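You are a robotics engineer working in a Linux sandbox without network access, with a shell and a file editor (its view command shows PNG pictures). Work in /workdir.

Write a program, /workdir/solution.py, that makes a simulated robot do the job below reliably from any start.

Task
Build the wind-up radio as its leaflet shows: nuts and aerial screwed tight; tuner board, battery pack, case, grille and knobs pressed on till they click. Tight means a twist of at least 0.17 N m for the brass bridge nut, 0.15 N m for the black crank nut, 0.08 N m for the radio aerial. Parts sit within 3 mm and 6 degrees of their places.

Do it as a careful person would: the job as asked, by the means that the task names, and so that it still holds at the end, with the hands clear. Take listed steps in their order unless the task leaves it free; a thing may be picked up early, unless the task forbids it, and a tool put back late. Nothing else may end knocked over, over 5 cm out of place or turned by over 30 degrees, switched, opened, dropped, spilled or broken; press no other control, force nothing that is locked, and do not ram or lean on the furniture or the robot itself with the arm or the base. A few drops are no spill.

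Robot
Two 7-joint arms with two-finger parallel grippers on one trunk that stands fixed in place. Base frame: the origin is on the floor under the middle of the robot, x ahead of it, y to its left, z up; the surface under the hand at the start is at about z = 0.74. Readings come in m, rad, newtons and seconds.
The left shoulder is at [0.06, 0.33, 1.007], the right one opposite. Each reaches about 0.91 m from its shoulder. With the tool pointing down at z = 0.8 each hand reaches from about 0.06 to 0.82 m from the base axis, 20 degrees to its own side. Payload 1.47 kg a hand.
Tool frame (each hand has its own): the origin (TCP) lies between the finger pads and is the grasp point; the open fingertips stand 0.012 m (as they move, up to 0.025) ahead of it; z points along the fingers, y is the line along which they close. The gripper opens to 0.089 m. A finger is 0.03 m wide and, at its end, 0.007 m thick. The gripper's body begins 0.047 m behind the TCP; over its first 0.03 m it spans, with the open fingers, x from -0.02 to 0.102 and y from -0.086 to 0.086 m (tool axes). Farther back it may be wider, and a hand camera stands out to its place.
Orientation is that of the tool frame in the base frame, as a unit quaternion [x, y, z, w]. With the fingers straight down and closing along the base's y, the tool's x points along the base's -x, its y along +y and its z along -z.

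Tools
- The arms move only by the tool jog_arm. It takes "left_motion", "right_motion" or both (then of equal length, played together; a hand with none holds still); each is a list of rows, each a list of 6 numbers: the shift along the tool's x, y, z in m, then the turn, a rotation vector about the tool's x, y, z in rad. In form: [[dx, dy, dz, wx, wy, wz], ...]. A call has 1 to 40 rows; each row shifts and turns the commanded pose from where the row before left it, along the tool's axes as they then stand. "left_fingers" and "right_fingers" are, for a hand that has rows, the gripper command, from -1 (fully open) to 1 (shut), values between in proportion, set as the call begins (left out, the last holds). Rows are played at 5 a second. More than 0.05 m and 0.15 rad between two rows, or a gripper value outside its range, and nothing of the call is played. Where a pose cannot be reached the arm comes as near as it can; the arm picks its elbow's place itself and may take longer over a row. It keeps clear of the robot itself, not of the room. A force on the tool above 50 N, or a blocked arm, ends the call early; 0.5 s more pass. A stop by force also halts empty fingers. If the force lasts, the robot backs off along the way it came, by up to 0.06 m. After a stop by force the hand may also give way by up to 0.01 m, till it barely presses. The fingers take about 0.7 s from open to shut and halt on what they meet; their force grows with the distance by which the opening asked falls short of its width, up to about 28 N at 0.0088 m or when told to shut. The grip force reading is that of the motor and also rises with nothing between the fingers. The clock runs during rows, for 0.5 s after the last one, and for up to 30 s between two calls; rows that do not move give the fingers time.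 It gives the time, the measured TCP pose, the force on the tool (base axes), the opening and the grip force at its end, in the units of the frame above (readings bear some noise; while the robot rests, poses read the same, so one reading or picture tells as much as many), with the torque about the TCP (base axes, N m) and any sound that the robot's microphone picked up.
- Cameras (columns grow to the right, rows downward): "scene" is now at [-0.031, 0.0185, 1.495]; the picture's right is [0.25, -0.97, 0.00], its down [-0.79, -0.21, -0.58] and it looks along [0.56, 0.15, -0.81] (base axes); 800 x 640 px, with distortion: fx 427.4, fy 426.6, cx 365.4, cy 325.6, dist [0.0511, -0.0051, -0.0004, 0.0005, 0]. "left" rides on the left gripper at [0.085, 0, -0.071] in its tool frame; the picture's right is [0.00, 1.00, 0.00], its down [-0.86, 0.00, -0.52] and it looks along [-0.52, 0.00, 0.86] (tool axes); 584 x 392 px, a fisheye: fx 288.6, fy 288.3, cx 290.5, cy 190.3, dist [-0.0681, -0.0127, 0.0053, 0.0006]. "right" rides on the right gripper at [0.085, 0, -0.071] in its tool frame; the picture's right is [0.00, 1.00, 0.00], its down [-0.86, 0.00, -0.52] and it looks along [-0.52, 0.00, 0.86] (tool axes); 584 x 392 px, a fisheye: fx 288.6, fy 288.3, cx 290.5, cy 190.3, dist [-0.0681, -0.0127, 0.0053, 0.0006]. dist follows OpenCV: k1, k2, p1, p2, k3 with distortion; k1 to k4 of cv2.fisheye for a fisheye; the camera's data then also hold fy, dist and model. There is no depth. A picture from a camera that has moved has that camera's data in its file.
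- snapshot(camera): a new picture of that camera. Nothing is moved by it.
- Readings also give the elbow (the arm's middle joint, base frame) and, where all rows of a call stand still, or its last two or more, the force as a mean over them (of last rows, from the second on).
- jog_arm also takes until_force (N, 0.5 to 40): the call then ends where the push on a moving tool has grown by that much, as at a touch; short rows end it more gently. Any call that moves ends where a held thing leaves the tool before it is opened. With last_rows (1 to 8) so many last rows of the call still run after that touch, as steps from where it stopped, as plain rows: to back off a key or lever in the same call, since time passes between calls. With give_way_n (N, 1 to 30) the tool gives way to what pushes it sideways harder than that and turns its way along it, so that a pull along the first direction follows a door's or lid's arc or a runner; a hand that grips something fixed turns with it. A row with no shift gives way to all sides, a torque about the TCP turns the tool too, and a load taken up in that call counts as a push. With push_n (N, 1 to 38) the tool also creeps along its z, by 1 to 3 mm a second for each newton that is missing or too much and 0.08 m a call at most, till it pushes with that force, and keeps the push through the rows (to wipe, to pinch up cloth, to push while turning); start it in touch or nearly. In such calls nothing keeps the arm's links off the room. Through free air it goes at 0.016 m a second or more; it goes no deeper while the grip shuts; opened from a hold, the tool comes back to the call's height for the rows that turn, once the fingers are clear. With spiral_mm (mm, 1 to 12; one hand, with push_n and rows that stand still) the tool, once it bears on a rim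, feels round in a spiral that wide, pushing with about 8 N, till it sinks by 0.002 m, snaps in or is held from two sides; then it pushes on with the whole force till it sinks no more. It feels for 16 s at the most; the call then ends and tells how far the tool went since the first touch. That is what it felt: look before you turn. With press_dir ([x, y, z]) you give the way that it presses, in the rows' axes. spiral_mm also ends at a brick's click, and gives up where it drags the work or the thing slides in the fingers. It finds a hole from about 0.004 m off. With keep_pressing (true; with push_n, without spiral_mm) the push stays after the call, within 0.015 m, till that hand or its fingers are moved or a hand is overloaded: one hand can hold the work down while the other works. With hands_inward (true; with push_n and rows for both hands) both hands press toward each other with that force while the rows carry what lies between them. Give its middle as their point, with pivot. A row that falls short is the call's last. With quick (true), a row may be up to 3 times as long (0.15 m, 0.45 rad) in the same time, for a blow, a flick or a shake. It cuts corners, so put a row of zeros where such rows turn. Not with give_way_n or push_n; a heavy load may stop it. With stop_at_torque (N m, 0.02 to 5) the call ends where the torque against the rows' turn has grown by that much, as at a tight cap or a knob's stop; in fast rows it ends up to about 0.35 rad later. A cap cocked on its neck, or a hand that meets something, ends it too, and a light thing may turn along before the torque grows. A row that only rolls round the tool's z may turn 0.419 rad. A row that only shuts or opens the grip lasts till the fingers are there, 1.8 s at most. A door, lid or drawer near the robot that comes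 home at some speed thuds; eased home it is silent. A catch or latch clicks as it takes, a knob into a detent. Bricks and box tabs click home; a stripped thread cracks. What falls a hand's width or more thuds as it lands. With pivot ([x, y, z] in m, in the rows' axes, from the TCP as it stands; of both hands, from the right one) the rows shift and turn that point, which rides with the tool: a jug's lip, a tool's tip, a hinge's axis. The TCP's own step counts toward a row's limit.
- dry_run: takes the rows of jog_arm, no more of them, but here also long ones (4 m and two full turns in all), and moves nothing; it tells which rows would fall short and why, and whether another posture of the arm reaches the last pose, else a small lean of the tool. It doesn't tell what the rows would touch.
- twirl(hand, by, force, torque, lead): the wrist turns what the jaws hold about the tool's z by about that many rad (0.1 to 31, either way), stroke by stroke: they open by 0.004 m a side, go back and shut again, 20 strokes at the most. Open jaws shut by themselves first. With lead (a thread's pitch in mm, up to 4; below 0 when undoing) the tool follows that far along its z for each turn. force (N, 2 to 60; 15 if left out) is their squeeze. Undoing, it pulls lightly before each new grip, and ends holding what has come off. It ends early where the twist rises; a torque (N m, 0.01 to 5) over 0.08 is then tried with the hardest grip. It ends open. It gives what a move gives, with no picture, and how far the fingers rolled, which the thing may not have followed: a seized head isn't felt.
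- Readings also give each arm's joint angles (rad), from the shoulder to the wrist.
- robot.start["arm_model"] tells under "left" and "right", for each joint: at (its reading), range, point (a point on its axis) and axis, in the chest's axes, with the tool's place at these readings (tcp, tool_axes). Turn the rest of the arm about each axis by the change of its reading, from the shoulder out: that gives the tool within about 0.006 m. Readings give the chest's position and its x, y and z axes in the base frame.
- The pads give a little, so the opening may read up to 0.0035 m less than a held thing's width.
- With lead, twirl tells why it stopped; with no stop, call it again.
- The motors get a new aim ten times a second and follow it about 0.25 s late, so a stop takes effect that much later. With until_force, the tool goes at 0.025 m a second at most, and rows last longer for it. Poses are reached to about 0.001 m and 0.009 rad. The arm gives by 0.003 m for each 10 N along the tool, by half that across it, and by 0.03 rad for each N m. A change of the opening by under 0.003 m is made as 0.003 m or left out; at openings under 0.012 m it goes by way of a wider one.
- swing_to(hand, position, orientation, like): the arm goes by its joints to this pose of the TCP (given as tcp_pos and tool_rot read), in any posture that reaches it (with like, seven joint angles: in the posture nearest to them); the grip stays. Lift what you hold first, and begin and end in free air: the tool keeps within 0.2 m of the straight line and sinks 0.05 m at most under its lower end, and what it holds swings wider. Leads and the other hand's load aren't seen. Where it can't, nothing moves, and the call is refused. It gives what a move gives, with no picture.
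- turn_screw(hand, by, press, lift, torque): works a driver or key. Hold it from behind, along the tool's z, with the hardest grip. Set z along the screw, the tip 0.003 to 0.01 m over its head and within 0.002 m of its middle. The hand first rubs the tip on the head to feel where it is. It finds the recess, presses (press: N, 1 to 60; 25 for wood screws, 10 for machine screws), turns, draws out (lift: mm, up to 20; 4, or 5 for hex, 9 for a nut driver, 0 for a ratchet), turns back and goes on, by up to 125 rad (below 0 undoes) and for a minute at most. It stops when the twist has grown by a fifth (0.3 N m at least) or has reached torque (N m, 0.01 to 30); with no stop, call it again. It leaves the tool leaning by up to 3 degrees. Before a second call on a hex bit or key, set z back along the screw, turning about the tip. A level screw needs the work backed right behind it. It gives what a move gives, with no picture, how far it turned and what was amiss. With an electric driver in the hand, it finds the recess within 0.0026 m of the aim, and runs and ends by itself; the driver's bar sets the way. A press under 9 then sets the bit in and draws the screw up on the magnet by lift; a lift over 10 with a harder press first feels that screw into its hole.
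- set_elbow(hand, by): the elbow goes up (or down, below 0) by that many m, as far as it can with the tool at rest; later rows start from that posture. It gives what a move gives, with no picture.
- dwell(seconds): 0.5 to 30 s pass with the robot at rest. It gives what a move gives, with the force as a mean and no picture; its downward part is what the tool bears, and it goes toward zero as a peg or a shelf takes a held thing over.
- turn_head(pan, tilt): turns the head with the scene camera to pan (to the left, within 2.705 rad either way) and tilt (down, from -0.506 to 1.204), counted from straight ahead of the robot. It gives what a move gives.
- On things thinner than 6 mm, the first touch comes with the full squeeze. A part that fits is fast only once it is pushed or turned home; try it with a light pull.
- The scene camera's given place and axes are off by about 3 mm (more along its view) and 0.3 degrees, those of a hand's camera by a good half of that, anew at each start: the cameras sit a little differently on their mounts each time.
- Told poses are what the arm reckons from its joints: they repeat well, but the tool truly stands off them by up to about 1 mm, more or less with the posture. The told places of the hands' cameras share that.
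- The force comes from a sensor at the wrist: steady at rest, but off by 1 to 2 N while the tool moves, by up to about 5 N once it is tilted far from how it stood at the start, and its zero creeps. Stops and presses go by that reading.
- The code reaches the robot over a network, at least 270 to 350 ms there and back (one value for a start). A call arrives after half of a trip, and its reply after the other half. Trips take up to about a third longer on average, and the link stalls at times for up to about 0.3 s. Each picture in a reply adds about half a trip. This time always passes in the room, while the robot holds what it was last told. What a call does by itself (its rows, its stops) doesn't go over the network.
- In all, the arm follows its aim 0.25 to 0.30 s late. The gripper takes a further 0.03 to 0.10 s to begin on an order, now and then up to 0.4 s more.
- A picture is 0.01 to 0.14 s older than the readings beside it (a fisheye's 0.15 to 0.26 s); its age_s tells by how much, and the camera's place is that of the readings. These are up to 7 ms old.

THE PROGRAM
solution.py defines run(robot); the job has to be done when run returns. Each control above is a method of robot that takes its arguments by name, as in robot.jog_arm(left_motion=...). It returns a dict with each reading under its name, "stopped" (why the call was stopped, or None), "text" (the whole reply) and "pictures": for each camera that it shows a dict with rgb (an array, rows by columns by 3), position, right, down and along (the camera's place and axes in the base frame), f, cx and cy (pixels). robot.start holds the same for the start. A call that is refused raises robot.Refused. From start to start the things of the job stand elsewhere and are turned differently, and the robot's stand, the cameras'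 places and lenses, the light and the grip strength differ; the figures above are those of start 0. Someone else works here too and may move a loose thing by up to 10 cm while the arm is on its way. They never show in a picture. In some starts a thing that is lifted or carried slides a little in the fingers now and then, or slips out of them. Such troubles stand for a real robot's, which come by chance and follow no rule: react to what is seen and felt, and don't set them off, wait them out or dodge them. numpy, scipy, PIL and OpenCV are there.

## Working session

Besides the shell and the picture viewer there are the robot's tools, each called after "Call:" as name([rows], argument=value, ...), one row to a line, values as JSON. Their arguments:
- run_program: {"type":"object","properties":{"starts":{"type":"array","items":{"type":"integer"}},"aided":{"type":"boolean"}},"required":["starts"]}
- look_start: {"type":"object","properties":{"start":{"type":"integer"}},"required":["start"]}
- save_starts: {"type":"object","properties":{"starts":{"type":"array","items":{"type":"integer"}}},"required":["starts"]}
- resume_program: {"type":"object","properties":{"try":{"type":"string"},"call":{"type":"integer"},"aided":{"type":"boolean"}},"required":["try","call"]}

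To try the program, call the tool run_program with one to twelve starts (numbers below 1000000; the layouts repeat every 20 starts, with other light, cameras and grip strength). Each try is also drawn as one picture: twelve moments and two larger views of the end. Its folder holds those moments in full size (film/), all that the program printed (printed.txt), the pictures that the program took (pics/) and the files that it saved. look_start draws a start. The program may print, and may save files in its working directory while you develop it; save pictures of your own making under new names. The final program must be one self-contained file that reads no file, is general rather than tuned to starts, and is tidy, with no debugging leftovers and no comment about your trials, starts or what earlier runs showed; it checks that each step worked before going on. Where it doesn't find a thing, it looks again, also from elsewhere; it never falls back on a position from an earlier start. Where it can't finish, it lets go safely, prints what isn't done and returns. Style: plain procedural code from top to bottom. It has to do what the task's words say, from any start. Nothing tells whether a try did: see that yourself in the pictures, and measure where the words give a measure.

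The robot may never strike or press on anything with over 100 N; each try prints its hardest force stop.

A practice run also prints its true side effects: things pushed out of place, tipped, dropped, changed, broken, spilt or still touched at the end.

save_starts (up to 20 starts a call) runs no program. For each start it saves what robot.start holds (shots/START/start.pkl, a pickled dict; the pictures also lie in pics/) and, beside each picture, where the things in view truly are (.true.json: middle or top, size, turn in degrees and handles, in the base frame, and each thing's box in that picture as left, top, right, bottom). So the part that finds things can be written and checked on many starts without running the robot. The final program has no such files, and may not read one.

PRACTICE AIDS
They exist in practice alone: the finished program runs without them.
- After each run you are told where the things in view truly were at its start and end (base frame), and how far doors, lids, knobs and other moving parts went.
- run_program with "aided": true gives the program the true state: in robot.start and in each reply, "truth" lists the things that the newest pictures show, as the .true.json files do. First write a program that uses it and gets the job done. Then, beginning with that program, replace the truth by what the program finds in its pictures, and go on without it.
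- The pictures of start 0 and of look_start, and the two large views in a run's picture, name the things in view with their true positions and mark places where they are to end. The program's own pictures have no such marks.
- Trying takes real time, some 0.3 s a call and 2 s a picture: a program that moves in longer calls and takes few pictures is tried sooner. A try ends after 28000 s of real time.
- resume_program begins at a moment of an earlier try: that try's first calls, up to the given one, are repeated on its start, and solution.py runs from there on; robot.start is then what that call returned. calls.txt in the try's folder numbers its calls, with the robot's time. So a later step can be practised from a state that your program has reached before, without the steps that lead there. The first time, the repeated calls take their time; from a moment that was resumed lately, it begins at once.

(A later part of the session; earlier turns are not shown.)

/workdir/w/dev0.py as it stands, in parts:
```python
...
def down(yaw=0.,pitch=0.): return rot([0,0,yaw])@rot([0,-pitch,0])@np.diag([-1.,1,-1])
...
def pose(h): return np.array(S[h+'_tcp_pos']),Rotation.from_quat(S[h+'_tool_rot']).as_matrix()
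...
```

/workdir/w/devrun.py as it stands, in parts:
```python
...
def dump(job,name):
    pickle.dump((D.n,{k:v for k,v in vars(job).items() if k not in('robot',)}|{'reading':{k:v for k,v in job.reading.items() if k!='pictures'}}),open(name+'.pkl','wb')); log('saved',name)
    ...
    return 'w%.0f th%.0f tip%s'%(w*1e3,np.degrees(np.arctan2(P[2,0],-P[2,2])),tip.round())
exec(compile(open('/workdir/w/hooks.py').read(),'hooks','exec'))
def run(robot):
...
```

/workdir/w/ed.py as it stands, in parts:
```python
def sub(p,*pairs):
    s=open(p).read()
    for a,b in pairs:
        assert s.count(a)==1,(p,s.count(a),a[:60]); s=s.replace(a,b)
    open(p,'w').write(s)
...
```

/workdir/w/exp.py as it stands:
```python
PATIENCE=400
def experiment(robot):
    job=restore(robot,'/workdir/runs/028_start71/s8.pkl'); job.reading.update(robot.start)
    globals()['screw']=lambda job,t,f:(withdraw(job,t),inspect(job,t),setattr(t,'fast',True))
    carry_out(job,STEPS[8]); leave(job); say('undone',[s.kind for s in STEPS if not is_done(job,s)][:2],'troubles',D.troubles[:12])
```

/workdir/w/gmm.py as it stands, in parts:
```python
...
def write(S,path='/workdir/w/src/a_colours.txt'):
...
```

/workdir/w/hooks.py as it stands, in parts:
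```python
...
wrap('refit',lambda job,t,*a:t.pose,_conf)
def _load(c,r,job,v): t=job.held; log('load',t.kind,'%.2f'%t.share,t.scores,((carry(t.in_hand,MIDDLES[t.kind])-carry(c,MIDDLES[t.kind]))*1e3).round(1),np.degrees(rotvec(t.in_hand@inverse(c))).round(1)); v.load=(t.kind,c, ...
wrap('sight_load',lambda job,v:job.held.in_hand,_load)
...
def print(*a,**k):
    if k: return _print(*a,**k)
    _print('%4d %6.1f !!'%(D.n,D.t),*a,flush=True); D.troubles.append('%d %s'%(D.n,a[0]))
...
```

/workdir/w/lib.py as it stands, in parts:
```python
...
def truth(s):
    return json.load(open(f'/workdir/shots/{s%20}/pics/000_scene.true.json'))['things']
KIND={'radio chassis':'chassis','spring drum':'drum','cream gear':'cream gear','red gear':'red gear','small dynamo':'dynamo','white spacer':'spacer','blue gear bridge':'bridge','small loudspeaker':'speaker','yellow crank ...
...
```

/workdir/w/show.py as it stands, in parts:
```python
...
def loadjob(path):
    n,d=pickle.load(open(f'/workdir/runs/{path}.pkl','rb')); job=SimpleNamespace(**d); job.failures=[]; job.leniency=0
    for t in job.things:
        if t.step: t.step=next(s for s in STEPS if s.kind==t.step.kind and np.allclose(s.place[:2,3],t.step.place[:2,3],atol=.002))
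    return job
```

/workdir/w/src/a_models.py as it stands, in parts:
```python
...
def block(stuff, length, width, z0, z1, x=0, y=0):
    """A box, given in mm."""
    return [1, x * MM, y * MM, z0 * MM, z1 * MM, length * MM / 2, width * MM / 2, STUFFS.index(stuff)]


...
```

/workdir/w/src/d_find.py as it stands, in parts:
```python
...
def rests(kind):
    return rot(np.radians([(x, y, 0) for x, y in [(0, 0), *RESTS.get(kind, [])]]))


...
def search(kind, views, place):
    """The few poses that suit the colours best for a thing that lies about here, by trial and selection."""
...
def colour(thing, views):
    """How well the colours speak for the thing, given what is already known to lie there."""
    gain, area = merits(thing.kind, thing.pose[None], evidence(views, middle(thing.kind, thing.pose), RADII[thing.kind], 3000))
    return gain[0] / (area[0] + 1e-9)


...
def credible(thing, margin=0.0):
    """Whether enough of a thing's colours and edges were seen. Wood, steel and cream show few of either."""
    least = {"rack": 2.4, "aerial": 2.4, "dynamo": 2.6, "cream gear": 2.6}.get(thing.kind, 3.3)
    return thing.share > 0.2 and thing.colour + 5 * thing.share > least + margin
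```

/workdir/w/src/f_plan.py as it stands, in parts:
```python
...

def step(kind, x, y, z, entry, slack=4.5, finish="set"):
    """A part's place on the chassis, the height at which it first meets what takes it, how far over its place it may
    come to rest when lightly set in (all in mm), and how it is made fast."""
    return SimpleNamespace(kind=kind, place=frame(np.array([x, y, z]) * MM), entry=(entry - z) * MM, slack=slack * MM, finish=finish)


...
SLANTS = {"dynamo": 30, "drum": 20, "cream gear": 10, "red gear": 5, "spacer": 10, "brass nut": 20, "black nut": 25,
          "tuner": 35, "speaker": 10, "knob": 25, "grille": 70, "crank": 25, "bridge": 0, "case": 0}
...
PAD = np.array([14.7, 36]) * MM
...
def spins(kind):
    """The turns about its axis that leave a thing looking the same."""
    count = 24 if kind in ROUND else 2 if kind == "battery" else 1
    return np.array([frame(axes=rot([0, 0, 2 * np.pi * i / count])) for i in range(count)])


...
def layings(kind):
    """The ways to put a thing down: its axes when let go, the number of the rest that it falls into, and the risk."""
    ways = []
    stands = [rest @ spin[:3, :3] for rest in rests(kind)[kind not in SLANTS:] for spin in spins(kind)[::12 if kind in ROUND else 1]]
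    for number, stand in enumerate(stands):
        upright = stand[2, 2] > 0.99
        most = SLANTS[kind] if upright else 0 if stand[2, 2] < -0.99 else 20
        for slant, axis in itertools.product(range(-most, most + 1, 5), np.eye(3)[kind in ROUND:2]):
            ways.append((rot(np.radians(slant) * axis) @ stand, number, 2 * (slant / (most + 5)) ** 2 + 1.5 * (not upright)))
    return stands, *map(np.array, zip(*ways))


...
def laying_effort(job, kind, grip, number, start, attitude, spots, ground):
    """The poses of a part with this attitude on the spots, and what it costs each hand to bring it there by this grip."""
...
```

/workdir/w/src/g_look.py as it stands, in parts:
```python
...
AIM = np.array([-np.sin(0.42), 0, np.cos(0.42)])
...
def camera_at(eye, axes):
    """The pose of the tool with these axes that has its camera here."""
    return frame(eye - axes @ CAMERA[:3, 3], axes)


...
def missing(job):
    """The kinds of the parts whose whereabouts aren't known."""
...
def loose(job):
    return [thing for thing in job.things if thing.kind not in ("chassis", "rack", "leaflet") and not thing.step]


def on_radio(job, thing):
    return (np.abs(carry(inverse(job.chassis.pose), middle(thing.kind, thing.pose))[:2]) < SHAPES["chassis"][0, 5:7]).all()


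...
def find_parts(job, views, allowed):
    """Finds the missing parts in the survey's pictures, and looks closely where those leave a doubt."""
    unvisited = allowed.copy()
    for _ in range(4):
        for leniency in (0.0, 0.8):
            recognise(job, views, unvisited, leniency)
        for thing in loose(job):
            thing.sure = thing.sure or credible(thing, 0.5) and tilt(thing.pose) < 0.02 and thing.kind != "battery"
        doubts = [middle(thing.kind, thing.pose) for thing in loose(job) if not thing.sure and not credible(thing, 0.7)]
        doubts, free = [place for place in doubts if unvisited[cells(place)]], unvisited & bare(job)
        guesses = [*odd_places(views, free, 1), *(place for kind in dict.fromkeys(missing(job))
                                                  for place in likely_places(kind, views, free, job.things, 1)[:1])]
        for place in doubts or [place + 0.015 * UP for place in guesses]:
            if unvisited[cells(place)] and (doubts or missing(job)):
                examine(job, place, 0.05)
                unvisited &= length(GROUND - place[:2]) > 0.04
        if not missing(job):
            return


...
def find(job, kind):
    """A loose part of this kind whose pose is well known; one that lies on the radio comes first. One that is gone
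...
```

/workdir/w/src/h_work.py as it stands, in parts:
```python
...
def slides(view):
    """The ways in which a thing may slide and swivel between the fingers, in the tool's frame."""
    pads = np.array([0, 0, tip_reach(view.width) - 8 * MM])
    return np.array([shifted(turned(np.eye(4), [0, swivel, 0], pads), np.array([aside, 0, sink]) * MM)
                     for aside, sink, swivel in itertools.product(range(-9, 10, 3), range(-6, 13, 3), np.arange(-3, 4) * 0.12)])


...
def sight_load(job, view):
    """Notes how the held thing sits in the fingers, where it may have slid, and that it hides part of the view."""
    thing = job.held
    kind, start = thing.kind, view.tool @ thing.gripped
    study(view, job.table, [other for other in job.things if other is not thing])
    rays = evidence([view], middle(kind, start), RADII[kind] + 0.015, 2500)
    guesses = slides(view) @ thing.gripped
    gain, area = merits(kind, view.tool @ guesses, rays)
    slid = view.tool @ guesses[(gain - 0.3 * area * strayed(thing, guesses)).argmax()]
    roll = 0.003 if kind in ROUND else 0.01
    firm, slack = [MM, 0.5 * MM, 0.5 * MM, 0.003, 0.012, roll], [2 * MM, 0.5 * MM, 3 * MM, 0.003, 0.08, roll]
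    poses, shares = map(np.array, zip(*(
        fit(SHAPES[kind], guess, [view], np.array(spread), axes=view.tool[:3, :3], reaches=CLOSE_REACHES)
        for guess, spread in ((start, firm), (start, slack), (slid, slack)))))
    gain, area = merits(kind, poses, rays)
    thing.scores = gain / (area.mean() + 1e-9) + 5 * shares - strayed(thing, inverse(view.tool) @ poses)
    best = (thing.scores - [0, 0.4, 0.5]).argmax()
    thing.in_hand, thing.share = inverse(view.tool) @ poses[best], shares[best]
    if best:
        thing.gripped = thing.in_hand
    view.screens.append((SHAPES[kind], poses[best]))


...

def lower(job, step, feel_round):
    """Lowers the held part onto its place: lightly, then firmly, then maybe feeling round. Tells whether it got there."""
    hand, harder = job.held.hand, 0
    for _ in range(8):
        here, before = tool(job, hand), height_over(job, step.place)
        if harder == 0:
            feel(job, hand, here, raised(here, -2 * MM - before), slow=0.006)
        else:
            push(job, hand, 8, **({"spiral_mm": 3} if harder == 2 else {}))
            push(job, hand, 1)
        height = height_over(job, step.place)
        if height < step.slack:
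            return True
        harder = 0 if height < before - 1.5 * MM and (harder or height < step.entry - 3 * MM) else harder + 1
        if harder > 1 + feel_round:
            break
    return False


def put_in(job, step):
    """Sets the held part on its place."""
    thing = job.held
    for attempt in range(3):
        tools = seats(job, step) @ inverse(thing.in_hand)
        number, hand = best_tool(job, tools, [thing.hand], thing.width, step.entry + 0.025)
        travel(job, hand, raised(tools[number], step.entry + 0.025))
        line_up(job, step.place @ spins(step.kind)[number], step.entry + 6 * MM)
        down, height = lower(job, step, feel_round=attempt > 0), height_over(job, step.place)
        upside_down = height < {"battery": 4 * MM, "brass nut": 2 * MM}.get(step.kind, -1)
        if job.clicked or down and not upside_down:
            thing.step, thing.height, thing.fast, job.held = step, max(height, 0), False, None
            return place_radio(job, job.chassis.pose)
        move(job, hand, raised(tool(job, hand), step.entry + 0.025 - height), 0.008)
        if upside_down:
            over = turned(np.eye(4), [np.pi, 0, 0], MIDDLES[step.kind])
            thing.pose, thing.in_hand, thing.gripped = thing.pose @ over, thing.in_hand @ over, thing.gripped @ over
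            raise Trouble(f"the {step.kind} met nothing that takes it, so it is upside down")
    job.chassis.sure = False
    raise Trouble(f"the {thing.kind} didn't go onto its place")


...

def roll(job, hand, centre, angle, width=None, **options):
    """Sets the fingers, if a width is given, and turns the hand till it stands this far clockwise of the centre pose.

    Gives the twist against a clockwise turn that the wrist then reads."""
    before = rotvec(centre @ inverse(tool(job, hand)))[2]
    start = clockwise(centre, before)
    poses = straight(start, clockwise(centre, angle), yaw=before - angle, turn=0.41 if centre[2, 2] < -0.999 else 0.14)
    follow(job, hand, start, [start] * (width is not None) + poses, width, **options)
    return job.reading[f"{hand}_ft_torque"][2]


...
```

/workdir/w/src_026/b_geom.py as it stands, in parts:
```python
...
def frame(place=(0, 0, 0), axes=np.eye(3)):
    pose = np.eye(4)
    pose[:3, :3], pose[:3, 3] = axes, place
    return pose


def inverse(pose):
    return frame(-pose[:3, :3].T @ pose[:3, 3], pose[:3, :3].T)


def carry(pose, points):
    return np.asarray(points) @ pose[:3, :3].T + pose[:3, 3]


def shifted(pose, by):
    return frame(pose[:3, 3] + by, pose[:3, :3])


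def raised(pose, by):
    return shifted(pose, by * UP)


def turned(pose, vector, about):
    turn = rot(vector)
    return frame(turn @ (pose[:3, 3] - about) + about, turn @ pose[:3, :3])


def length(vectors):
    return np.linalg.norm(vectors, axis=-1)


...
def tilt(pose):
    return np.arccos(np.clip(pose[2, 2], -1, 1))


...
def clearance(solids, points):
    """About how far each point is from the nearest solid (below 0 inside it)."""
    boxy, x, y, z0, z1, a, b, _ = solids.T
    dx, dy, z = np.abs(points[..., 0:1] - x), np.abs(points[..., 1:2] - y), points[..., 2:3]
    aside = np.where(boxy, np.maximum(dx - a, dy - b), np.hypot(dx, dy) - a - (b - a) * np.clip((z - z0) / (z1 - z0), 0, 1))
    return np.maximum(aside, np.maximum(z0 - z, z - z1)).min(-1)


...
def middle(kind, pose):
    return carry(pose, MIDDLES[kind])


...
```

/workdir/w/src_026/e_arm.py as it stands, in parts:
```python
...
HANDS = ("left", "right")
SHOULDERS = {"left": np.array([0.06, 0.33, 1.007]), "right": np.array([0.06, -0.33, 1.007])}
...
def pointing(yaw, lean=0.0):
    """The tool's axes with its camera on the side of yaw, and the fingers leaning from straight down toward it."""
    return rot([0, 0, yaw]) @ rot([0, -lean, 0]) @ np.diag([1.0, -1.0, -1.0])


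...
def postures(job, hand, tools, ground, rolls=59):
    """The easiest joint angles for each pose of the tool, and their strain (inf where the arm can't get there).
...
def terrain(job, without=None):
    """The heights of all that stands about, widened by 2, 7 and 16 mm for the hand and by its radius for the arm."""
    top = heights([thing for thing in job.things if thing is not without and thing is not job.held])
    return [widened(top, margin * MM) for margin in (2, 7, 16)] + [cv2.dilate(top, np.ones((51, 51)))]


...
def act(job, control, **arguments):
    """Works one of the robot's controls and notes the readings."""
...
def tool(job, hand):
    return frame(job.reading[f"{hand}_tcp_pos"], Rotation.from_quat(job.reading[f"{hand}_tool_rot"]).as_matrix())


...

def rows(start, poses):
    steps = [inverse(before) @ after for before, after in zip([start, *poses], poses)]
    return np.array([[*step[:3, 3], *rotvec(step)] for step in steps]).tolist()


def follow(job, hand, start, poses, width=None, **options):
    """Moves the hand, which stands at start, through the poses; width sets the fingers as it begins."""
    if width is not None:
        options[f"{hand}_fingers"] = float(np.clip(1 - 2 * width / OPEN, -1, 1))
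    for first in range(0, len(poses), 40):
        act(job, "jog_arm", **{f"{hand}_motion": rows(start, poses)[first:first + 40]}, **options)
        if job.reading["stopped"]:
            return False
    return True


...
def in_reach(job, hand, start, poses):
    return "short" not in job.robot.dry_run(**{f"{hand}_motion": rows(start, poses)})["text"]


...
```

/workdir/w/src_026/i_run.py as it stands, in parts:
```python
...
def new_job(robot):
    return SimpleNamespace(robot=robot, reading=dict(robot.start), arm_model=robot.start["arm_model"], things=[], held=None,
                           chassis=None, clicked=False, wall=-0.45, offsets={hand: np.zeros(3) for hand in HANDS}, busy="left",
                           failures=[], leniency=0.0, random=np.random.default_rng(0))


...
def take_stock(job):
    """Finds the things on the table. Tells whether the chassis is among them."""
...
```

Call:
resume_program(try="028_start71", call=521)

```text
start 71: the program ran to its end; ended at 1144 s after 137 calls; force stops 0; side effects: none; picture: runs/029_start71/film.png
truly, at the start (base frame, m): radio chassis middle [0.49, 0.067, 0.796], turned 151.0 degrees; spring drum middle [0.309, -0.269, 0.78], turned -104.0 degrees; cream gear middle [0.394, -0.231, 0.757], turned -88.0 degrees; red gear middle [0.305, -0.089, 0.757], turned -65.0 degrees; small dynamo middle [0.643, -0.196, 0.754], turned -90.0 degrees; white spacer middle [0.65, -0.252, 0.757], turned -30.0 degrees; white spacer middle [0.51, -0.414, 0.757], turned -51.0 degrees; blue gear bridge middle [0.459, -0.201, 0.769], turned -91.0 degrees; small loudspeaker middle [0.631, -0.427, 0.764], turned -59.0 degrees; yellow crank middle [0.283, -0.172, 0.755], turned 98.0 degrees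; brass bridge nut middle [0.301, -0.341, 0.747], turned 12.0 degrees; brass bridge nut middle [0.373, -0.239, 0.747], turned -109.0 degrees; tuner board middle [0.247, 0.024, 0.749], turned -3.0 degrees; green battery pack middle [0.301, 0.289, 0.747], turned -19.0 degrees; teal radio case middle [0.54, 0.475, 0.779], turned -111.0 degrees; speaker grille middle [0.379, 0.515, 0.747], turned -1.0 degrees
truly, at the end (base frame, m): radio chassis middle [0.49, 0.067, 0.796], turned 151.0 degrees; spring drum middle [0.516, 0.012, 0.792], turned -115.0 degrees; cream gear middle [0.485, 0.029, 0.769], turned 45.0 degrees; red gear middle [0.459, 0.044, 0.769], turned -16.0 degrees; small dynamo middle [0.437, 0.056, 0.768], turned -143.0 degrees; white spacer middle [0.553, -0.008, 0.769], turned -7.0 degrees; white spacer middle [0.408, 0.073, 0.769], turned -22.0 degrees; blue gear bridge middle [0.481, 0.032, 0.79], turned 151.0 degrees; small loudspeaker middle [0.631, -0.427, 0.764], turned -59.0 degrees; yellow crank middle [0.283, -0.172, 0.755], turned 98.0 degrees; brass bridge nut middle [0.408, 0.072, 0.806], turned 76.0 degrees; brass bridge nut middle [0.553, -0.009, 0.806], turned 153.0 degrees; tuner board middle [0.247, 0.024, 0.749], turned -3.0 degrees; green battery pack middle [0.301, 0.289, 0.747], turned -19.0 degrees; teal radio case middle [0.54, 0.475, 0.779], turned -111.0 degrees; speaker grille middle [0.379, 0.515, 0.747], turned -1.0 degrees
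undone ['battery', 'tuner'] troubles ['1590 brass nut: the brass nut met nothing that takes it, so it is upside down', '1655 brass nut: the hand found no way']
```

```bash
cd /workdir/w; grep -v ' \. ' ../runs/029_start71/log.txt | grep -v " load \| radio " | cut -c1-170 | head -40
```

```text
1567    0.0 saved s8
1567    0.0 ==== 8 brass nut
1567    0.0 plan brass nut[339. -28. 747.] tilt0 c0.6 s0.56 left cost 0.9  w24 th0 tip[0. 0. 2.] pick 0 2s
1574  936.2 refit brass nut[340. -28. 747.] tilt0 c1.7 s0.39 [ 1.8  0.1 -0.1]
1586  952.9 height 15.9
1587  954.4 height 10.1
1587  954.4 height 10.1
1589  958.6 height -2.4
1589  958.6 height -2.4
1590  960.5 !! brass nut: the brass nut met nothing that takes it, so it is upside down
1598  972.1 plan brass nut[341. -30. 747.] tilt180 c1.7 s0.47 right cost 17.8  w24 th-140 tip[-11.   0.   2.] pick 40 put -30 tilt110 [ 0.34 -0.02] 6s
1607  994.1 refit brass nut[342. -29. 747.] tilt180 c0.7 s0.89 [ 0.5  0.6 -0. ]
1619 1013.4 examine [ 0.34 -0.03  0.76] 0.05
1638 1043.0 recognised brass nut[340. -26. 752.] tilt90 c2.1 s0.46?; missing []
1638 1043.0 plan brass nut[340. -26. 752.] tilt90 c2.1 s0.46 right cost 6.4  w24 th-30 tip[8. 0. 2.] pick 60 1s
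1645 1057.2 refit brass nut[341. -26. 752.] tilt90 c2.2 s0.68 [0.3 0.4 0. ]
1651 1066.1 REFUSED swing_to it found no way there; nothing moved
1652 1066.1 REFUSED swing_to it found no way there; nothing moved
1653 1066.1 REFUSED swing_to it found no way there; nothing moved
1654 1066.1 REFUSED swing_to it found no way there; nothing moved
1655 1066.1 REFUSED swing_to it found no way there; nothing moved
1655 1066.1 !! brass nut: the hand found no way
1663 1080.0 examine [ 0.34 -0.03  0.75] 0.05
1681 1105.3 recognised brass nut[340. -30. 752.] tilt90 c2.2 s0.48?; missing []
1681 1105.3 plan brass nut[340. -30. 752.] tilt90 c2.2 s0.48 right cost 7.2  w24 th-30 tip[8. 0. 2.] pick 60 1s
1688 1118.9 refit brass nut[340. -30. 752.] tilt90 c1.9 s0.64 [-0.1  0.2  0. ]
1697 1133.5 height 15.6
1698 1135.1 height 6.6
1698 1135.1 height 6.6
1702 1139.0 refit brass nut[409.  72. 807.] tilt0 c2.3 s0.52 [-0.2 -0.1  0. ]
1702 1139.0 ==== end brass nut True 1139s
1704 1144.0 ## undone ['battery', 'tuner'] troubles ['1590 brass nut: the brass nut met nothing that takes it, so it is upside down', '1655 brass nut: the hand found no w
1704 1144.0 cpu 21 rss 244
```

```bash
cd /workdir/w; cat build.py; cat src/b_geom.py; awk 'length>130{print FILENAME":"FNR": "length}' src/*.py; python3 - <<'E'
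import re,glob,ast
src=''.join(open(f).read() for f in sorted(glob.glob('/workdir/w/src/*.py')))
t=ast.parse(src)
names=[n.name for n in t.body if isinstance(n,(ast.FunctionDef,ast.ClassDef))]+[x.id for n in t.body if isinstance(n,ast.Assign) for tt in n.targets for x in ast.walk(tt) if isinstance(x,ast.Name)]
print('unused',[n for n in names if len(re.findall(r'\b'+n+r'\b',src))<2]); import collections; print('dups',[n for n,c in collections.Counter(names).items() if c>1])
for f in t.body:
    if isinstance(f,ast.FunctionDef):
        st={x.id for x in ast.walk(f) if isinstance(x,ast.Name) and isinstance(x.ctx,ast.Store)}|{a.arg for a in f.args.args}; ld={x.id for x in ast.walk(f) if isinstance(x,ast.Name) and isinstance(x.ctx,ast.Load)}
        if st-ld-{'_'}: print(f.name,'unused',st-ld-{'_'})
        sh=(st&set(names))-{'step'}
        if sh: print(f.name,'shadows',sh,end='; ')
E
```

```text
import glob
open('/workdir/solution.py','w').write(''.join(open(f).read() for f in sorted(glob.glob('/workdir/w/src/*.py'))))

# ---------------------------------------------------------------------------------------------------- geometry


def rot(vector):
    return Rotation.from_rotvec(vector).as_matrix()


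def rotvec(matrix):
    return Rotation.from_matrix(matrix[:3, :3]).as_rotvec()


def frame(place=(0, 0, 0), axes=np.eye(3)):
    pose = np.eye(4)
    pose[:3, :3], pose[:3, 3] = axes, place
    return pose


def inverse(pose):
    return frame(-pose[:3, :3].T @ pose[:3, 3], pose[:3, :3].T)


def carry(pose, points):
    return np.asarray(points) @ pose[:3, :3].T + pose[:3, 3]


def shifted(pose, by):
    return frame(pose[:3, 3] + by, pose[:3, :3])


def raised(pose, by):
    return shifted(pose, by * UP)


def turned(pose, vector, about):
    turn = rot(vector)
    return frame(turn @ (pose[:3, 3] - about) + about, turn @ pose[:3, :3])


def length(vectors):
    return np.linalg.norm(vectors, axis=-1)


def unit(vectors):
    return vectors / (length(vectors)[..., None] + 1e-12)


def tilt(pose):
    return np.arccos(np.clip(pose[2, 2], -1, 1))


def slab(start, step, low, high):
    first, second = (low - start) / step, (high - start) / step
    return np.minimum(first, second), np.maximum(first, second)


def cast(solids, starts, directions):
    """How far each ray goes until it meets a solid (inf where it doesn't), and that solid's stuff."""
    boxy, x, y, z0, z1, a, b, stuff = solids.T
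    ox, oy, oz = starts[..., 0:1] - x, starts[..., 1:2] - y, starts[..., 2:3]
    dx, dy, dz = (directions[..., i:i + 1] + 1e-9 for i in range(3))
    slope = np.where(boxy, 0, (b - a) / (z1 - z0))
    radius, growth = a + slope * (oz - z0), slope * dz
    square, mixed = dx * dx + dy * dy - growth * growth + 1e-12, ox * dx + oy * dy - radius * growth
    spread = mixed * mixed - square * (ox * ox + oy * oy - radius * radius)
    root = np.sqrt(np.maximum(spread, 0))
    enter, leave = (-mixed - root) / square, (-mixed + root) / square
    enter = np.where(spread < 0, np.inf, np.where((square < 0) & (growth < 0), -np.inf, enter))
    leave = np.where((square < 0) & (growth > 0), np.inf, leave)
    if boxy.any():
        (x_in, x_out), (y_in, y_out) = slab(ox, dx, -a, a), slab(oy, dy, -b, b)
        enter, leave = np.where(boxy, np.maximum(x_in, y_in), enter), np.where(boxy, np.minimum(x_out, y_out), leave)
    z_in, z_out = slab(oz, dz, z0, z1)
    enter, leave = np.maximum(enter, z_in), np.minimum(leave, z_out)
    distance = np.where((enter <= leave) & (leave > 0), enter, np.inf)
    return distance.min(-1), stuff[distance.argmin(-1)].astype(int)


def cast_at(solids, pose, starts, directions):
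    return cast(solids, carry(inverse(pose), starts), directions @ pose[:3, :3])


def clearance(solids, points):
    """About how far each point is from the nearest solid (below 0 inside it)."""
    boxy, x, y, z0, z1, a, b, _ = solids.T
    dx, dy, z = np.abs(points[..., 0:1] - x), np.abs(points[..., 1:2] - y), points[..., 2:3]
    aside = np.where(boxy, np.maximum(dx - a, dy - b), np.hypot(dx, dy) - a - (b - a) * np.clip((z - z0) / (z1 - z0), 0, 1))
    return np.maximum(aside, np.maximum(z0 - z, z - z1)).min(-1)


def edges(solids, step, eye=None):
    """Points along the solids' edges and the edges' directions; with an eye also the outlines of round sides."""
    points, directions = [], []

    def line(start, end):
        count = int(np.clip(length(np.subtract(end, start)) / step, 1, 40))
        points.append(start + (np.arange(count)[:, None] + 0.5) / count * np.subtract(end, start))
        directions.append(np.tile(unit(np.subtract(end, start)), (count, 1)))

    for boxy, x, y, z0, z1, a, b, _ in solids.astype(float):
        if boxy:
            corners = [(x - a, y - b), (x + a, y - b), (x + a, y + b), (x - a, y + b)]
            for here, there in zip(corners, corners[1:] + corners[:1]):
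                line((*here, z0), (*there, z0))
                line((*here, z1), (*there, z1))
                line((*here, z0), (*here, z1))
            continue
        for radius, z in ((a, z0), (b, z1)):
            angle = np.linspace(0, 2 * np.pi, int(np.clip(2 * np.pi * radius / step, 8, 60)), endpoint=False)
            cos, sin, zero = np.cos(angle), np.sin(angle), 0 * angle
            points.append(np.stack([x + radius * cos, y + radius * sin, z + zero], 1))
            directions.append(np.stack([-sin, cos, zero], 1))
        if eye is not None:
            ratio = (a + (b - a) * (eye[2] - z0) / (z1 - z0)) / np.hypot(eye[0] - x, eye[1] - y)
            for side in (-1, 1) if abs(ratio) < 1 else ():
                angle = np.arctan2(eye[1] - y, eye[0] - x) + side * np.arccos(ratio)
                cos, sin = 1.002 * np.cos(angle), 1.002 * np.sin(angle)
                line((x + a * cos, y + a * sin, z0), (x + b * cos, y + b * sin, z1))
    return np.concatenate(points), np.concatenate(directions)


HULLS = {kind: edges(solids, 4 * MM)[0] for kind, solids in SHAPES.items()}
MIDDLES = {kind: (hull.min(0) + hull.max(0)) / 2 for kind, hull in HULLS.items()}
RADII = {kind: length(hull - MIDDLES[kind]).max() for kind, hull in HULLS.items()}
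ROUND = {kind for kind, solids in SHAPES.items() if not solids[:, :3].any()}


def middle(kind, pose):
    return carry(pose, MIDDLES[kind])


def bottom(kind, pose):
    return carry(pose, HULLS[kind])[:, 2].min()


def resting(kind, axes, place, floor):
    """The pose with these axes, the middle over the place and the lowest point on the floor."""
    pose = frame(-axes @ MIDDLES[kind] + [place[0], place[1], 0], axes)
    return raised(pose, floor - bottom(kind, pose))


CAMERA = frame([0.0851, 0, -0.0712], rot([0, -0.5434, 0]) @ rot([0, 0, np.pi / 2]))


def tip_reach(width):
    """How far the fingertips stand ahead of the tool's origin at this opening."""
    return 0.025 - 0.013 * ((width - 0.012) / 0.077) ** 2


def fingers(width):
    """The two fingers as solids in the tool's frame."""
    half, tip = width / MM / 2, tip_reach(width) / MM
    return np.array([solid for side in (-1, 1) for solid in (
        block("black", 29.4, 7.8, tip - 38.5, tip - 2.1, y=side * (half + 4.1)),
        block("black", 20, 4.5, tip - 40, tip - 13, y=side * (half + 10.2)))])


def knuckles(width):
    """What lies behind the fingers, generously, as solids in the tool's frame."""
    half, tip = width / MM / 2, tip_reach(width) / MM
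    return np.array([block("white", 50, 110, -80, -44)] + [solid for side in (-1, 1) for solid in (
        block("black", 31, 22, -70, tip - 38, y=side * (half + 11)),
        block("black", 24, 42, -70, tip - 50, y=side * (half + 35)))])

src/d_find.py:350: 138
src/e_arm.py:145: 135
src/f_plan.py:9: 133
src/f_plan.py:58: 135
src/f_plan.py:140: 133
src/g_look.py:29: 137
src/h_work.py:138: 136
src/h_work.py:231: 131
src/h_work.py:371: 132
unused ['run']
dups []
block shadows {'length'}; cast shadows {'leave'}; find_edges shadows {'rows'}; fit shadows {'rows'}; make_view shadows {'tool'}; camera_error shadows {'bare'}; shades shadows {'bare'}; colour_odds shadows {'rows'}; find_table shadows {'outline'}; open_ground shadows {'rows'}; odd_places shadows {'bare'}; search shadows {'loose'}; postures shadows {'roll', 'lower'}; awkwardness shadows {'rows'}; effort shadows {'rows'}; detours shadows {'plan', 'bare'}; sight_load shadows {'roll'}; 
```

```bash
cd /workdir/w; awk 'length>127{print FILENAME":"FNR": "$0}' src/*.py
```

```text
src/d_find.py:21:          "tuner": [(109, 0), (-101, 0), (90, 0), (0, 90), (0, -90)], "battery": [(0, 90), (90, 0), (0, 180)], "bridge": [(90, 0)]}
src/d_find.py:337:     for under in sorted((other for other in others if other.kind in ("rack", "chassis", "case")), key=lambda other: other.kind):
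src/d_find.py:350:         trials += [search(kind, views, np.append(place[:2], floor)) for floor in (floors if place[2] < floors[0] + 5 * MM else place[2:])]
src/d_find.py:366:     return any(np.mean(clearance(SHAPES[outer.kind], carry(inverse(outer.pose) @ inner.pose, HULLS[inner.kind])) < -depth) > 0.06
src/d_find.py:380:         if (claim.kind in kinds and credible(claim, margin) and colour(claim, views) > min(claim.colour / 2, claim.colour) - 0.1
src/e_arm.py:64:     apart = np.minimum(length((wrist - SHOULDERS[hand] * [1, -1, 1])[..., :2]) - 0.22, length(wrist[..., :2] + [0.05, 0]) - 0.15)
src/e_arm.py:145:     rest = [block("black", 24, 2 * (half + gap + 20), -47, tip - 40, y=0), block("black", 24, 2 * half + 2 * gap + 100, -80, tip - 55),
src/e_arm.py:280:     tallest = max([carry(thing.pose, HULLS[thing.kind])[:, 2].max() for thing in job.things if thing.kind != "leaflet"] + [TABLE])
src/f_plan.py:9:     return SimpleNamespace(kind=kind, place=frame(np.array([x, y, z]) * MM), entry=(entry - z) * MM, slack=slack * MM, finish=finish)
src/f_plan.py:24: HANDLES = {"dynamo": [(27.6, 0, 0, 0, 0, 21.8, 0)], "drum": [(16, 0, 0, 0, 14, 80, 0)], "spacer": [(15.6, 0, 0, 0, 0, 35.2, 0)],
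src/f_plan.py:58:                 held = (z1 - z0) * np.mean((np.abs(touch[:, 0]) < PAD[0] - MM) & (np.abs(touch[:, 2] - tip + PAD[1] / 2) < PAD[1] / 2))
src/f_plan.py:140:     stands = [rest @ spin[:3, :3] for rest in rests(kind)[kind not in SLANTS:] for spin in spins(kind)[::12 if kind in ROUND else 1]]
src/g_look.py:29:     tools = np.array([camera_at(place - (distance + more) * pointing(yaw, lean) @ AIM, pointing(yaw, lean)) for yaw, lean, more in ways])
src/g_look.py:35:     side = np.argmin([np.sort(np.minimum(cost, 20))[:20].mean() - 0.5 * (hand == job.busy) for hand, cost in zip(HANDS, costs)])
src/h_work.py:84:                      for aside, sink, swivel in itertools.product(range(-9, 10, 3), range(-6, 13, 3), np.arange(-3, 4) * 0.12)])
src/h_work.py:138:         lying, costs = laying_effort(job, thing.kind, grip, 0, tool(job, thing.hand) @ thing.in_hand, pose[:3, :3], spots, terrain(job))
src/h_work.py:199:                       + sum(postures(job, hand, frame([0, 0, up]) @ tools, ground)[1] for up in (0, rise)) / 2 for hand in hands])
src/h_work.py:217:         goal = raised(seat, height + np.clip(error[2, 3], 0, 2 * length(error[:2, 3]) - 4 * MM).clip(0)) @ inverse(thing.in_hand)
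src/h_work.py:231:     act(job, "jog_arm", **{f"{hand}_motion": [[0] * 6] * 6}, push_n=force, press_dir=(-tool(job, hand)[2, :3]).tolist(), **options)
src/h_work.py:371:         coming = np.minimum(postures(job, hand, over, ground)[1], 8) + 0.5 * (hand != job.busy) + 0.3 * job.random.random(len(ways))
src/i_run.py:72:             doubtful = [thing for thing in loose(job) if thing.kind == step.kind and not thing.sure and not credible(thing, 0.7)]
```

```bash
cd /workdir/w; cat > e10.py <<'E'
from ed import *
import re,glob
sub('src/d_find.py',
('''(0, 90), (0, -90)], "battery": [(0, 90), (90, 0), (0, 180)], "bridge": [(90, 0)]}''','''(0, 90), (0, -90)], "bridge": [(90, 0)],
         "battery": [(0, 90), (90, 0), (0, 180)]}'''),
('''    for under in sorted((other for other in others if other.kind in ("rack", "chassis", "case")), key=lambda other: other.kind):
''','''    for under in [other for base in ("case", "chassis", "rack") for other in others if other.kind == base]:
'''),
('''        trials += [search(kind, views, np.append(place[:2], floor)) for floor in (floors if place[2] < floors[0] + 5 * MM else place[2:])]
''','''        for floor in floors if place[2] < floors[0] + 5 * MM else place[2:]:
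            trials.append(search(kind, views, np.append(place[:2], floor)))
'''),
('''    return any(np.mean(clearance(SHAPES[outer.kind], carry(inverse(outer.pose) @ inner.pose, HULLS[inner.kind])) < -depth) > 0.06
               or clearance(SHAPES[outer.kind], carry(inverse(outer.pose), middle(inner.kind, inner.pose))) < -depth
               for inner, outer in ((thing, other), (other, thing)))
''','''    for inner, outer in ((thing, other), (other, thing)):
        points = carry(inverse(outer.pose) @ inner.pose, np.vstack([MIDDLES[inner.kind], HULLS[inner.kind]]))
        inside = clearance(SHAPES[outer.kind], points) < -depth
        if inside[0] or inside.mean() > 0.06:
            return True
    return False
'''),
('''        if (claim.kind in kinds and credible(claim, margin) and colour(claim, views) > min(claim.colour / 2, claim.colour) - 0.1
''','''        if (claim.kind in kinds and credible(claim, margin)
                and colour(claim, views) > min(claim.colour / 2, claim.colour) - 0.1
'''))
sub('src/e_arm.py',
('''    apart = np.minimum(length((wrist - SHOULDERS[hand] * [1, -1, 1])[..., :2]) - 0.22, length(wrist[..., :2] + [0.05, 0]) - 0.15)
''','''    apart = np.minimum(length((wrist - SHOULDERS[hand] * [1, -1, 1])[..., :2]) - 0.22,
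                       length(wrist[..., :2] + [0.05, 0]) - 0.15)
'''),
('''    rest = [block("black", 24, 2 * (half + gap + 20), -47, tip - 40, y=0), block("black", 24, 2 * half + 2 * gap + 100, -80, tip - 55),
''','''    rest = [block("black", 24, 2 * (half + gap + 20), -47, tip - 40), block("black", 24, 2 * (half + gap + 50), -80, tip - 55),
'''),
('''    tallest = max([carry(thing.pose, HULLS[thing.kind])[:, 2].max() for thing in job.things if thing.kind != "leaflet"] + [TABLE])
    rise = max(tallest + 0.06 -''','''    tops = [carry(thing.pose, HULLS[thing.kind])[:, 2].max() for thing in job.things if thing.kind != "leaflet"]
    rise = max(max(tops, default=TABLE) + 0.06 -'''),
('def rows(start, poses)','def jog_rows(start, poses)'),('_motion": rows(start, poses)[first','_motion": jog_rows(start, poses)[first'),('_motion": rows(start, poses)})','_motion": jog_rows(start, poses)})'))
sub('src/f_plan.py',
('''place=frame(np.array([x, y, z]) * MM), entry=(entry - z) * MM, slack=slack * MM, finish=finish)''','''place=frame(np.array([x, y, z]) * MM), entry=(entry - z) * MM, slack=slack * MM,
                           finish=finish)'''),
('''"drum": [(16, 0, 0, 0, 14, 80, 0)], "spacer": [(15.6, 0, 0, 0, 0, 35.2, 0)],
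''','''"drum": [(16, 0, 0, 0, 14, 80, 0)],
           "spacer": [(15.6, 0, 0, 0, 0, 35.2, 0)],
'''),
('''                held = (z1 - z0) * np.mean((np.abs(touch[:, 0]) < PAD[0] - MM) & (np.abs(touch[:, 2] - tip + PAD[1] / 2) < PAD[1] / 2))
''','''                on_pads = (np.abs(touch[:, 0]) < PAD[0] - MM) & (touch[:, 2] < tip) & (touch[:, 2] > tip - PAD[1])
                held = (z1 - z0) * on_pads.mean()
'''),
('''    ways = []
    stands = [rest @ spin[:3, :3] for rest in rests(kind)[kind not in SLANTS:] for spin in spins(kind)[::12 if kind in ROUND else 1]]
''','''    ways, halves = [], spins(kind)[::12 if kind in ROUND else 1, :3, :3]
    stands = [rest @ half for rest in rests(kind)[kind not in SLANTS:] for half in halves]
'''),
('def step(kind, x','def stage(kind, x'))
s=open('src/f_plan.py').read(); s=re.sub(r'\bstep\("','stage("',s); open('src/f_plan.py','w').write(s)
sub('src/g_look.py',
('''    tools = np.array([camera_at(place - (distance + more) * pointing(yaw, lean) @ AIM, pointing(yaw, lean)) for yaw, lean, more in ways])
''','''    tools = np.array([camera_at(place - (distance + more) * pointing(yaw, lean) @ AIM, pointing(yaw, lean))
                      for yaw, lean, more in ways])
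'''),
('''    side = np.argmin([np.sort(np.minimum(cost, 20))[:20].mean() - 0.5 * (hand == job.busy) for hand, cost in zip(HANDS, costs)])
''','''    side = np.argmin(np.sort(np.minimum(costs, 20))[:, :20].mean(1) - 0.5 * (np.array(HANDS) == job.busy))
'''))
sub('src/h_work.py',
('''    return np.array([shifted(turned(np.eye(4), [0, swivel, 0], pads), np.array([aside, 0, sink]) * MM)
                     for aside, sink, swivel in itertools.product(range(-9, 10, 3), range(-6, 13, 3), np.arange(-3, 4) * 0.12)])
''','''    ways = itertools.product(range(-9, 10, 3), range(-6, 13, 3), np.arange(-3, 4) * 0.12)
    return np.array([shifted(turned(np.eye(4), [0, swivel, 0], pads), np.array([aside, 0, sink]) * MM)
                     for aside, sink, swivel in ways])
'''),
('''        lying, costs = laying_effort(job, thing.kind, grip, 0, tool(job, thing.hand) @ thing.in_hand, pose[:3, :3], spots, terrain(job))
''','''        here = tool(job, thing.hand) @ thing.in_hand
        lying, costs = laying_effort(job, thing.kind, grip, 0, here, pose[:3, :3], spots, terrain(job))
'''),
('''/ 2 for hand in hands])''','''/ 2
                      for hand in hands])'''),
('''        goal = raised(seat, height + np.clip(error[2, 3], 0, 2 * length(error[:2, 3]) - 4 * MM).clip(0)) @ inverse(thing.in_hand)
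''','''        spare = max(min(error[2, 3], 2 * length(error[:2, 3]) - 4 * MM), 0)
        goal = raised(seat, height + spare) @ inverse(thing.in_hand)
'''),
('''    act(job, "jog_arm", **{f"{hand}_motion": [[0] * 6] * 6}, push_n=force, press_dir=(-tool(job, hand)[2, :3]).tolist(), **options)
''','''    down = -tool(job, hand)[2, :3]
    act(job, "jog_arm", **{f"{hand}_motion": [[0] * 6] * 6}, push_n=force, press_dir=down.tolist(), **options)
'''),
('''        coming = np.minimum(postures(job, hand, over, ground)[1], 8) + 0.5 * (hand != job.busy) + 0.3 * job.random.random(len(ways))
''','''        coming = np.minimum(postures(job, hand, over, ground)[1], 8) + 0.5 * (hand != job.busy)
        coming += 0.3 * job.random.random(len(ways))
'''),
('thing.scores = gain','scores = gain'),('(thing.scores - [0','(scores - [0'),
('def lower(job','def lower_onto(job'),('= lower(job, step','= lower_onto(job, step'))
s=open('src/h_work.py').read(); s=s.replace('roll(job,','roll_to(job,'); open('src/h_work.py','w').write(s)
sub('src/i_run.py',('''            doubtful = [thing for thing in loose(job) if thing.kind == step.kind and not thing.sure and not credible(thing, 0.7)]
''','''            doubtful = [thing for thing in loose(job) if thing.kind == step.kind and dubious(thing)]
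'''))
sub('src/g_look.py',('''for thing in loose(job) if not thing.sure and not credible(thing, 0.7)]''','''for thing in loose(job) if dubious(thing)]'''),
('''def on_radio(''','''def dubious(thing):
    return not thing.sure and not credible(thing, 0.7)


def on_radio('''))
sub('hooks.py',("'%.2f'%t.share,t.scores,","'%.2f'%t.share,"))
E
python3 e10.py; awk 'length>128{print FILENAME":"FNR": "length}' src/*.py; sed -n 12,22p src/f_plan.py; python3 fake.py 026_start74:0:3:7:10:12; python3 t24.py 026_start74
```

```text
STEPS = [stage("dynamo", 41.2, 35, 11.7, 21.5), stage("drum", -50, 35, 12, 111),
         stage("cream gear", -15, 35, 11.7, 54.5), stage("red gear", 15, 35, 11.7, 54.5),
         stage("spacer", -92, 35, 11.7, 64.5), stage("spacer", 74, 35, 11.7, 64.5), stage("bridge", -9, 35, 47, 111),
         stage("brass nut", -92, 35, 53, 64.5, 8.7, "screw"), stage("brass nut", 74, 35, 53, 64.5, 8.7, "screw"),
         stage("battery", 94, -35, 12, 27.7, 12, "press"), stage("tuner", 20, -35, 23.7, 32.5, 4.5, "press"),
         stage("speaker", -68, -35, 11.7, 21.5), stage("case", 0, 0, 11.7, 52, 4.5, "press"),
         stage("knob", -3, -31, 75.3, 85, 5, "press"), stage("knob", 43, -31, 75.3, 85, 5, "press"),
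         stage("grille", -68, -35, 75, 80.7, 4.6, "press"), stage("crank", -50, 35, 92, 111),
         stage("aerial", 98, 45, 75.7, 85.7, 7.2, "screw"), stage("black nut", -50, 35, 101, 111, 8, "screw")]

026_start74 0 dynamo l SSSj5|j11
026_start74 3 red gear l j4SSSj6|j11
026_start74 7 brass nut l j4Sj6|j13
026_start74 10 tuner r j4Sj6|j16
026_start74 12 case l j4Sj5|j33
026_start74 missing [] [] 37s
```

```bash
cd /workdir/w; cat > exp_look.py <<'E'
def experiment(robot):
    job=new_job(robot); out=[]
    if take_stock(job):
        dump(job,'s0')
        for kind in dict.fromkeys(s.kind for s in STEPS):
            job.leniency=0
            try: find(job,kind)
            except Trouble as e: out.append(str(e))
        dump(job,'end')
    say(out,D.troubles)
E
cp exp_look.py exp.py; cat > t71.py <<'E'
from show import *
KIND.update({'tuning knob':'knob'})
for r in sorted(glob.glob(f'../runs/{sys.argv[1]}_start*')):
    run=os.path.basename(r); s=int(run.split('start')[1]); out=[]
    if not os.path.exists(r+'/end.pkl'): print(run,'NO END'); continue
    job=loadjob(run+'/end'); T=[(KIND[t['name']],np.array(t['centre'])) for t in truth(s) if t['name'] in KIND]
    for t in loose(job):
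        e=[length(p-middle(t.kind,t.pose)) for k,p in T if k==t.kind]
        if e and min(e)>4*MM: out.append('WRONG %s %.0fmm c%.1f s%.2f'%(t.kind,min(e)*1e3,t.colour,t.share))
        elif not credible(t,.3): out.append('weak %s %.1f'%(t.kind,t.colour+5*t.share))
    L=open(r+'/log.txt').read()
    print(run,'t%.0f'%job.reading['t'],'ex',L.count(' examine '),missing(job),*out,'| tipped:',*['%s%.0f'%(t.kind[:7],np.degrees(tilt(t.pose))) for t in loose(job) if tilt(t.pose)>.1 and t.kind!='battery'])
E
```

```text
(no output)
```

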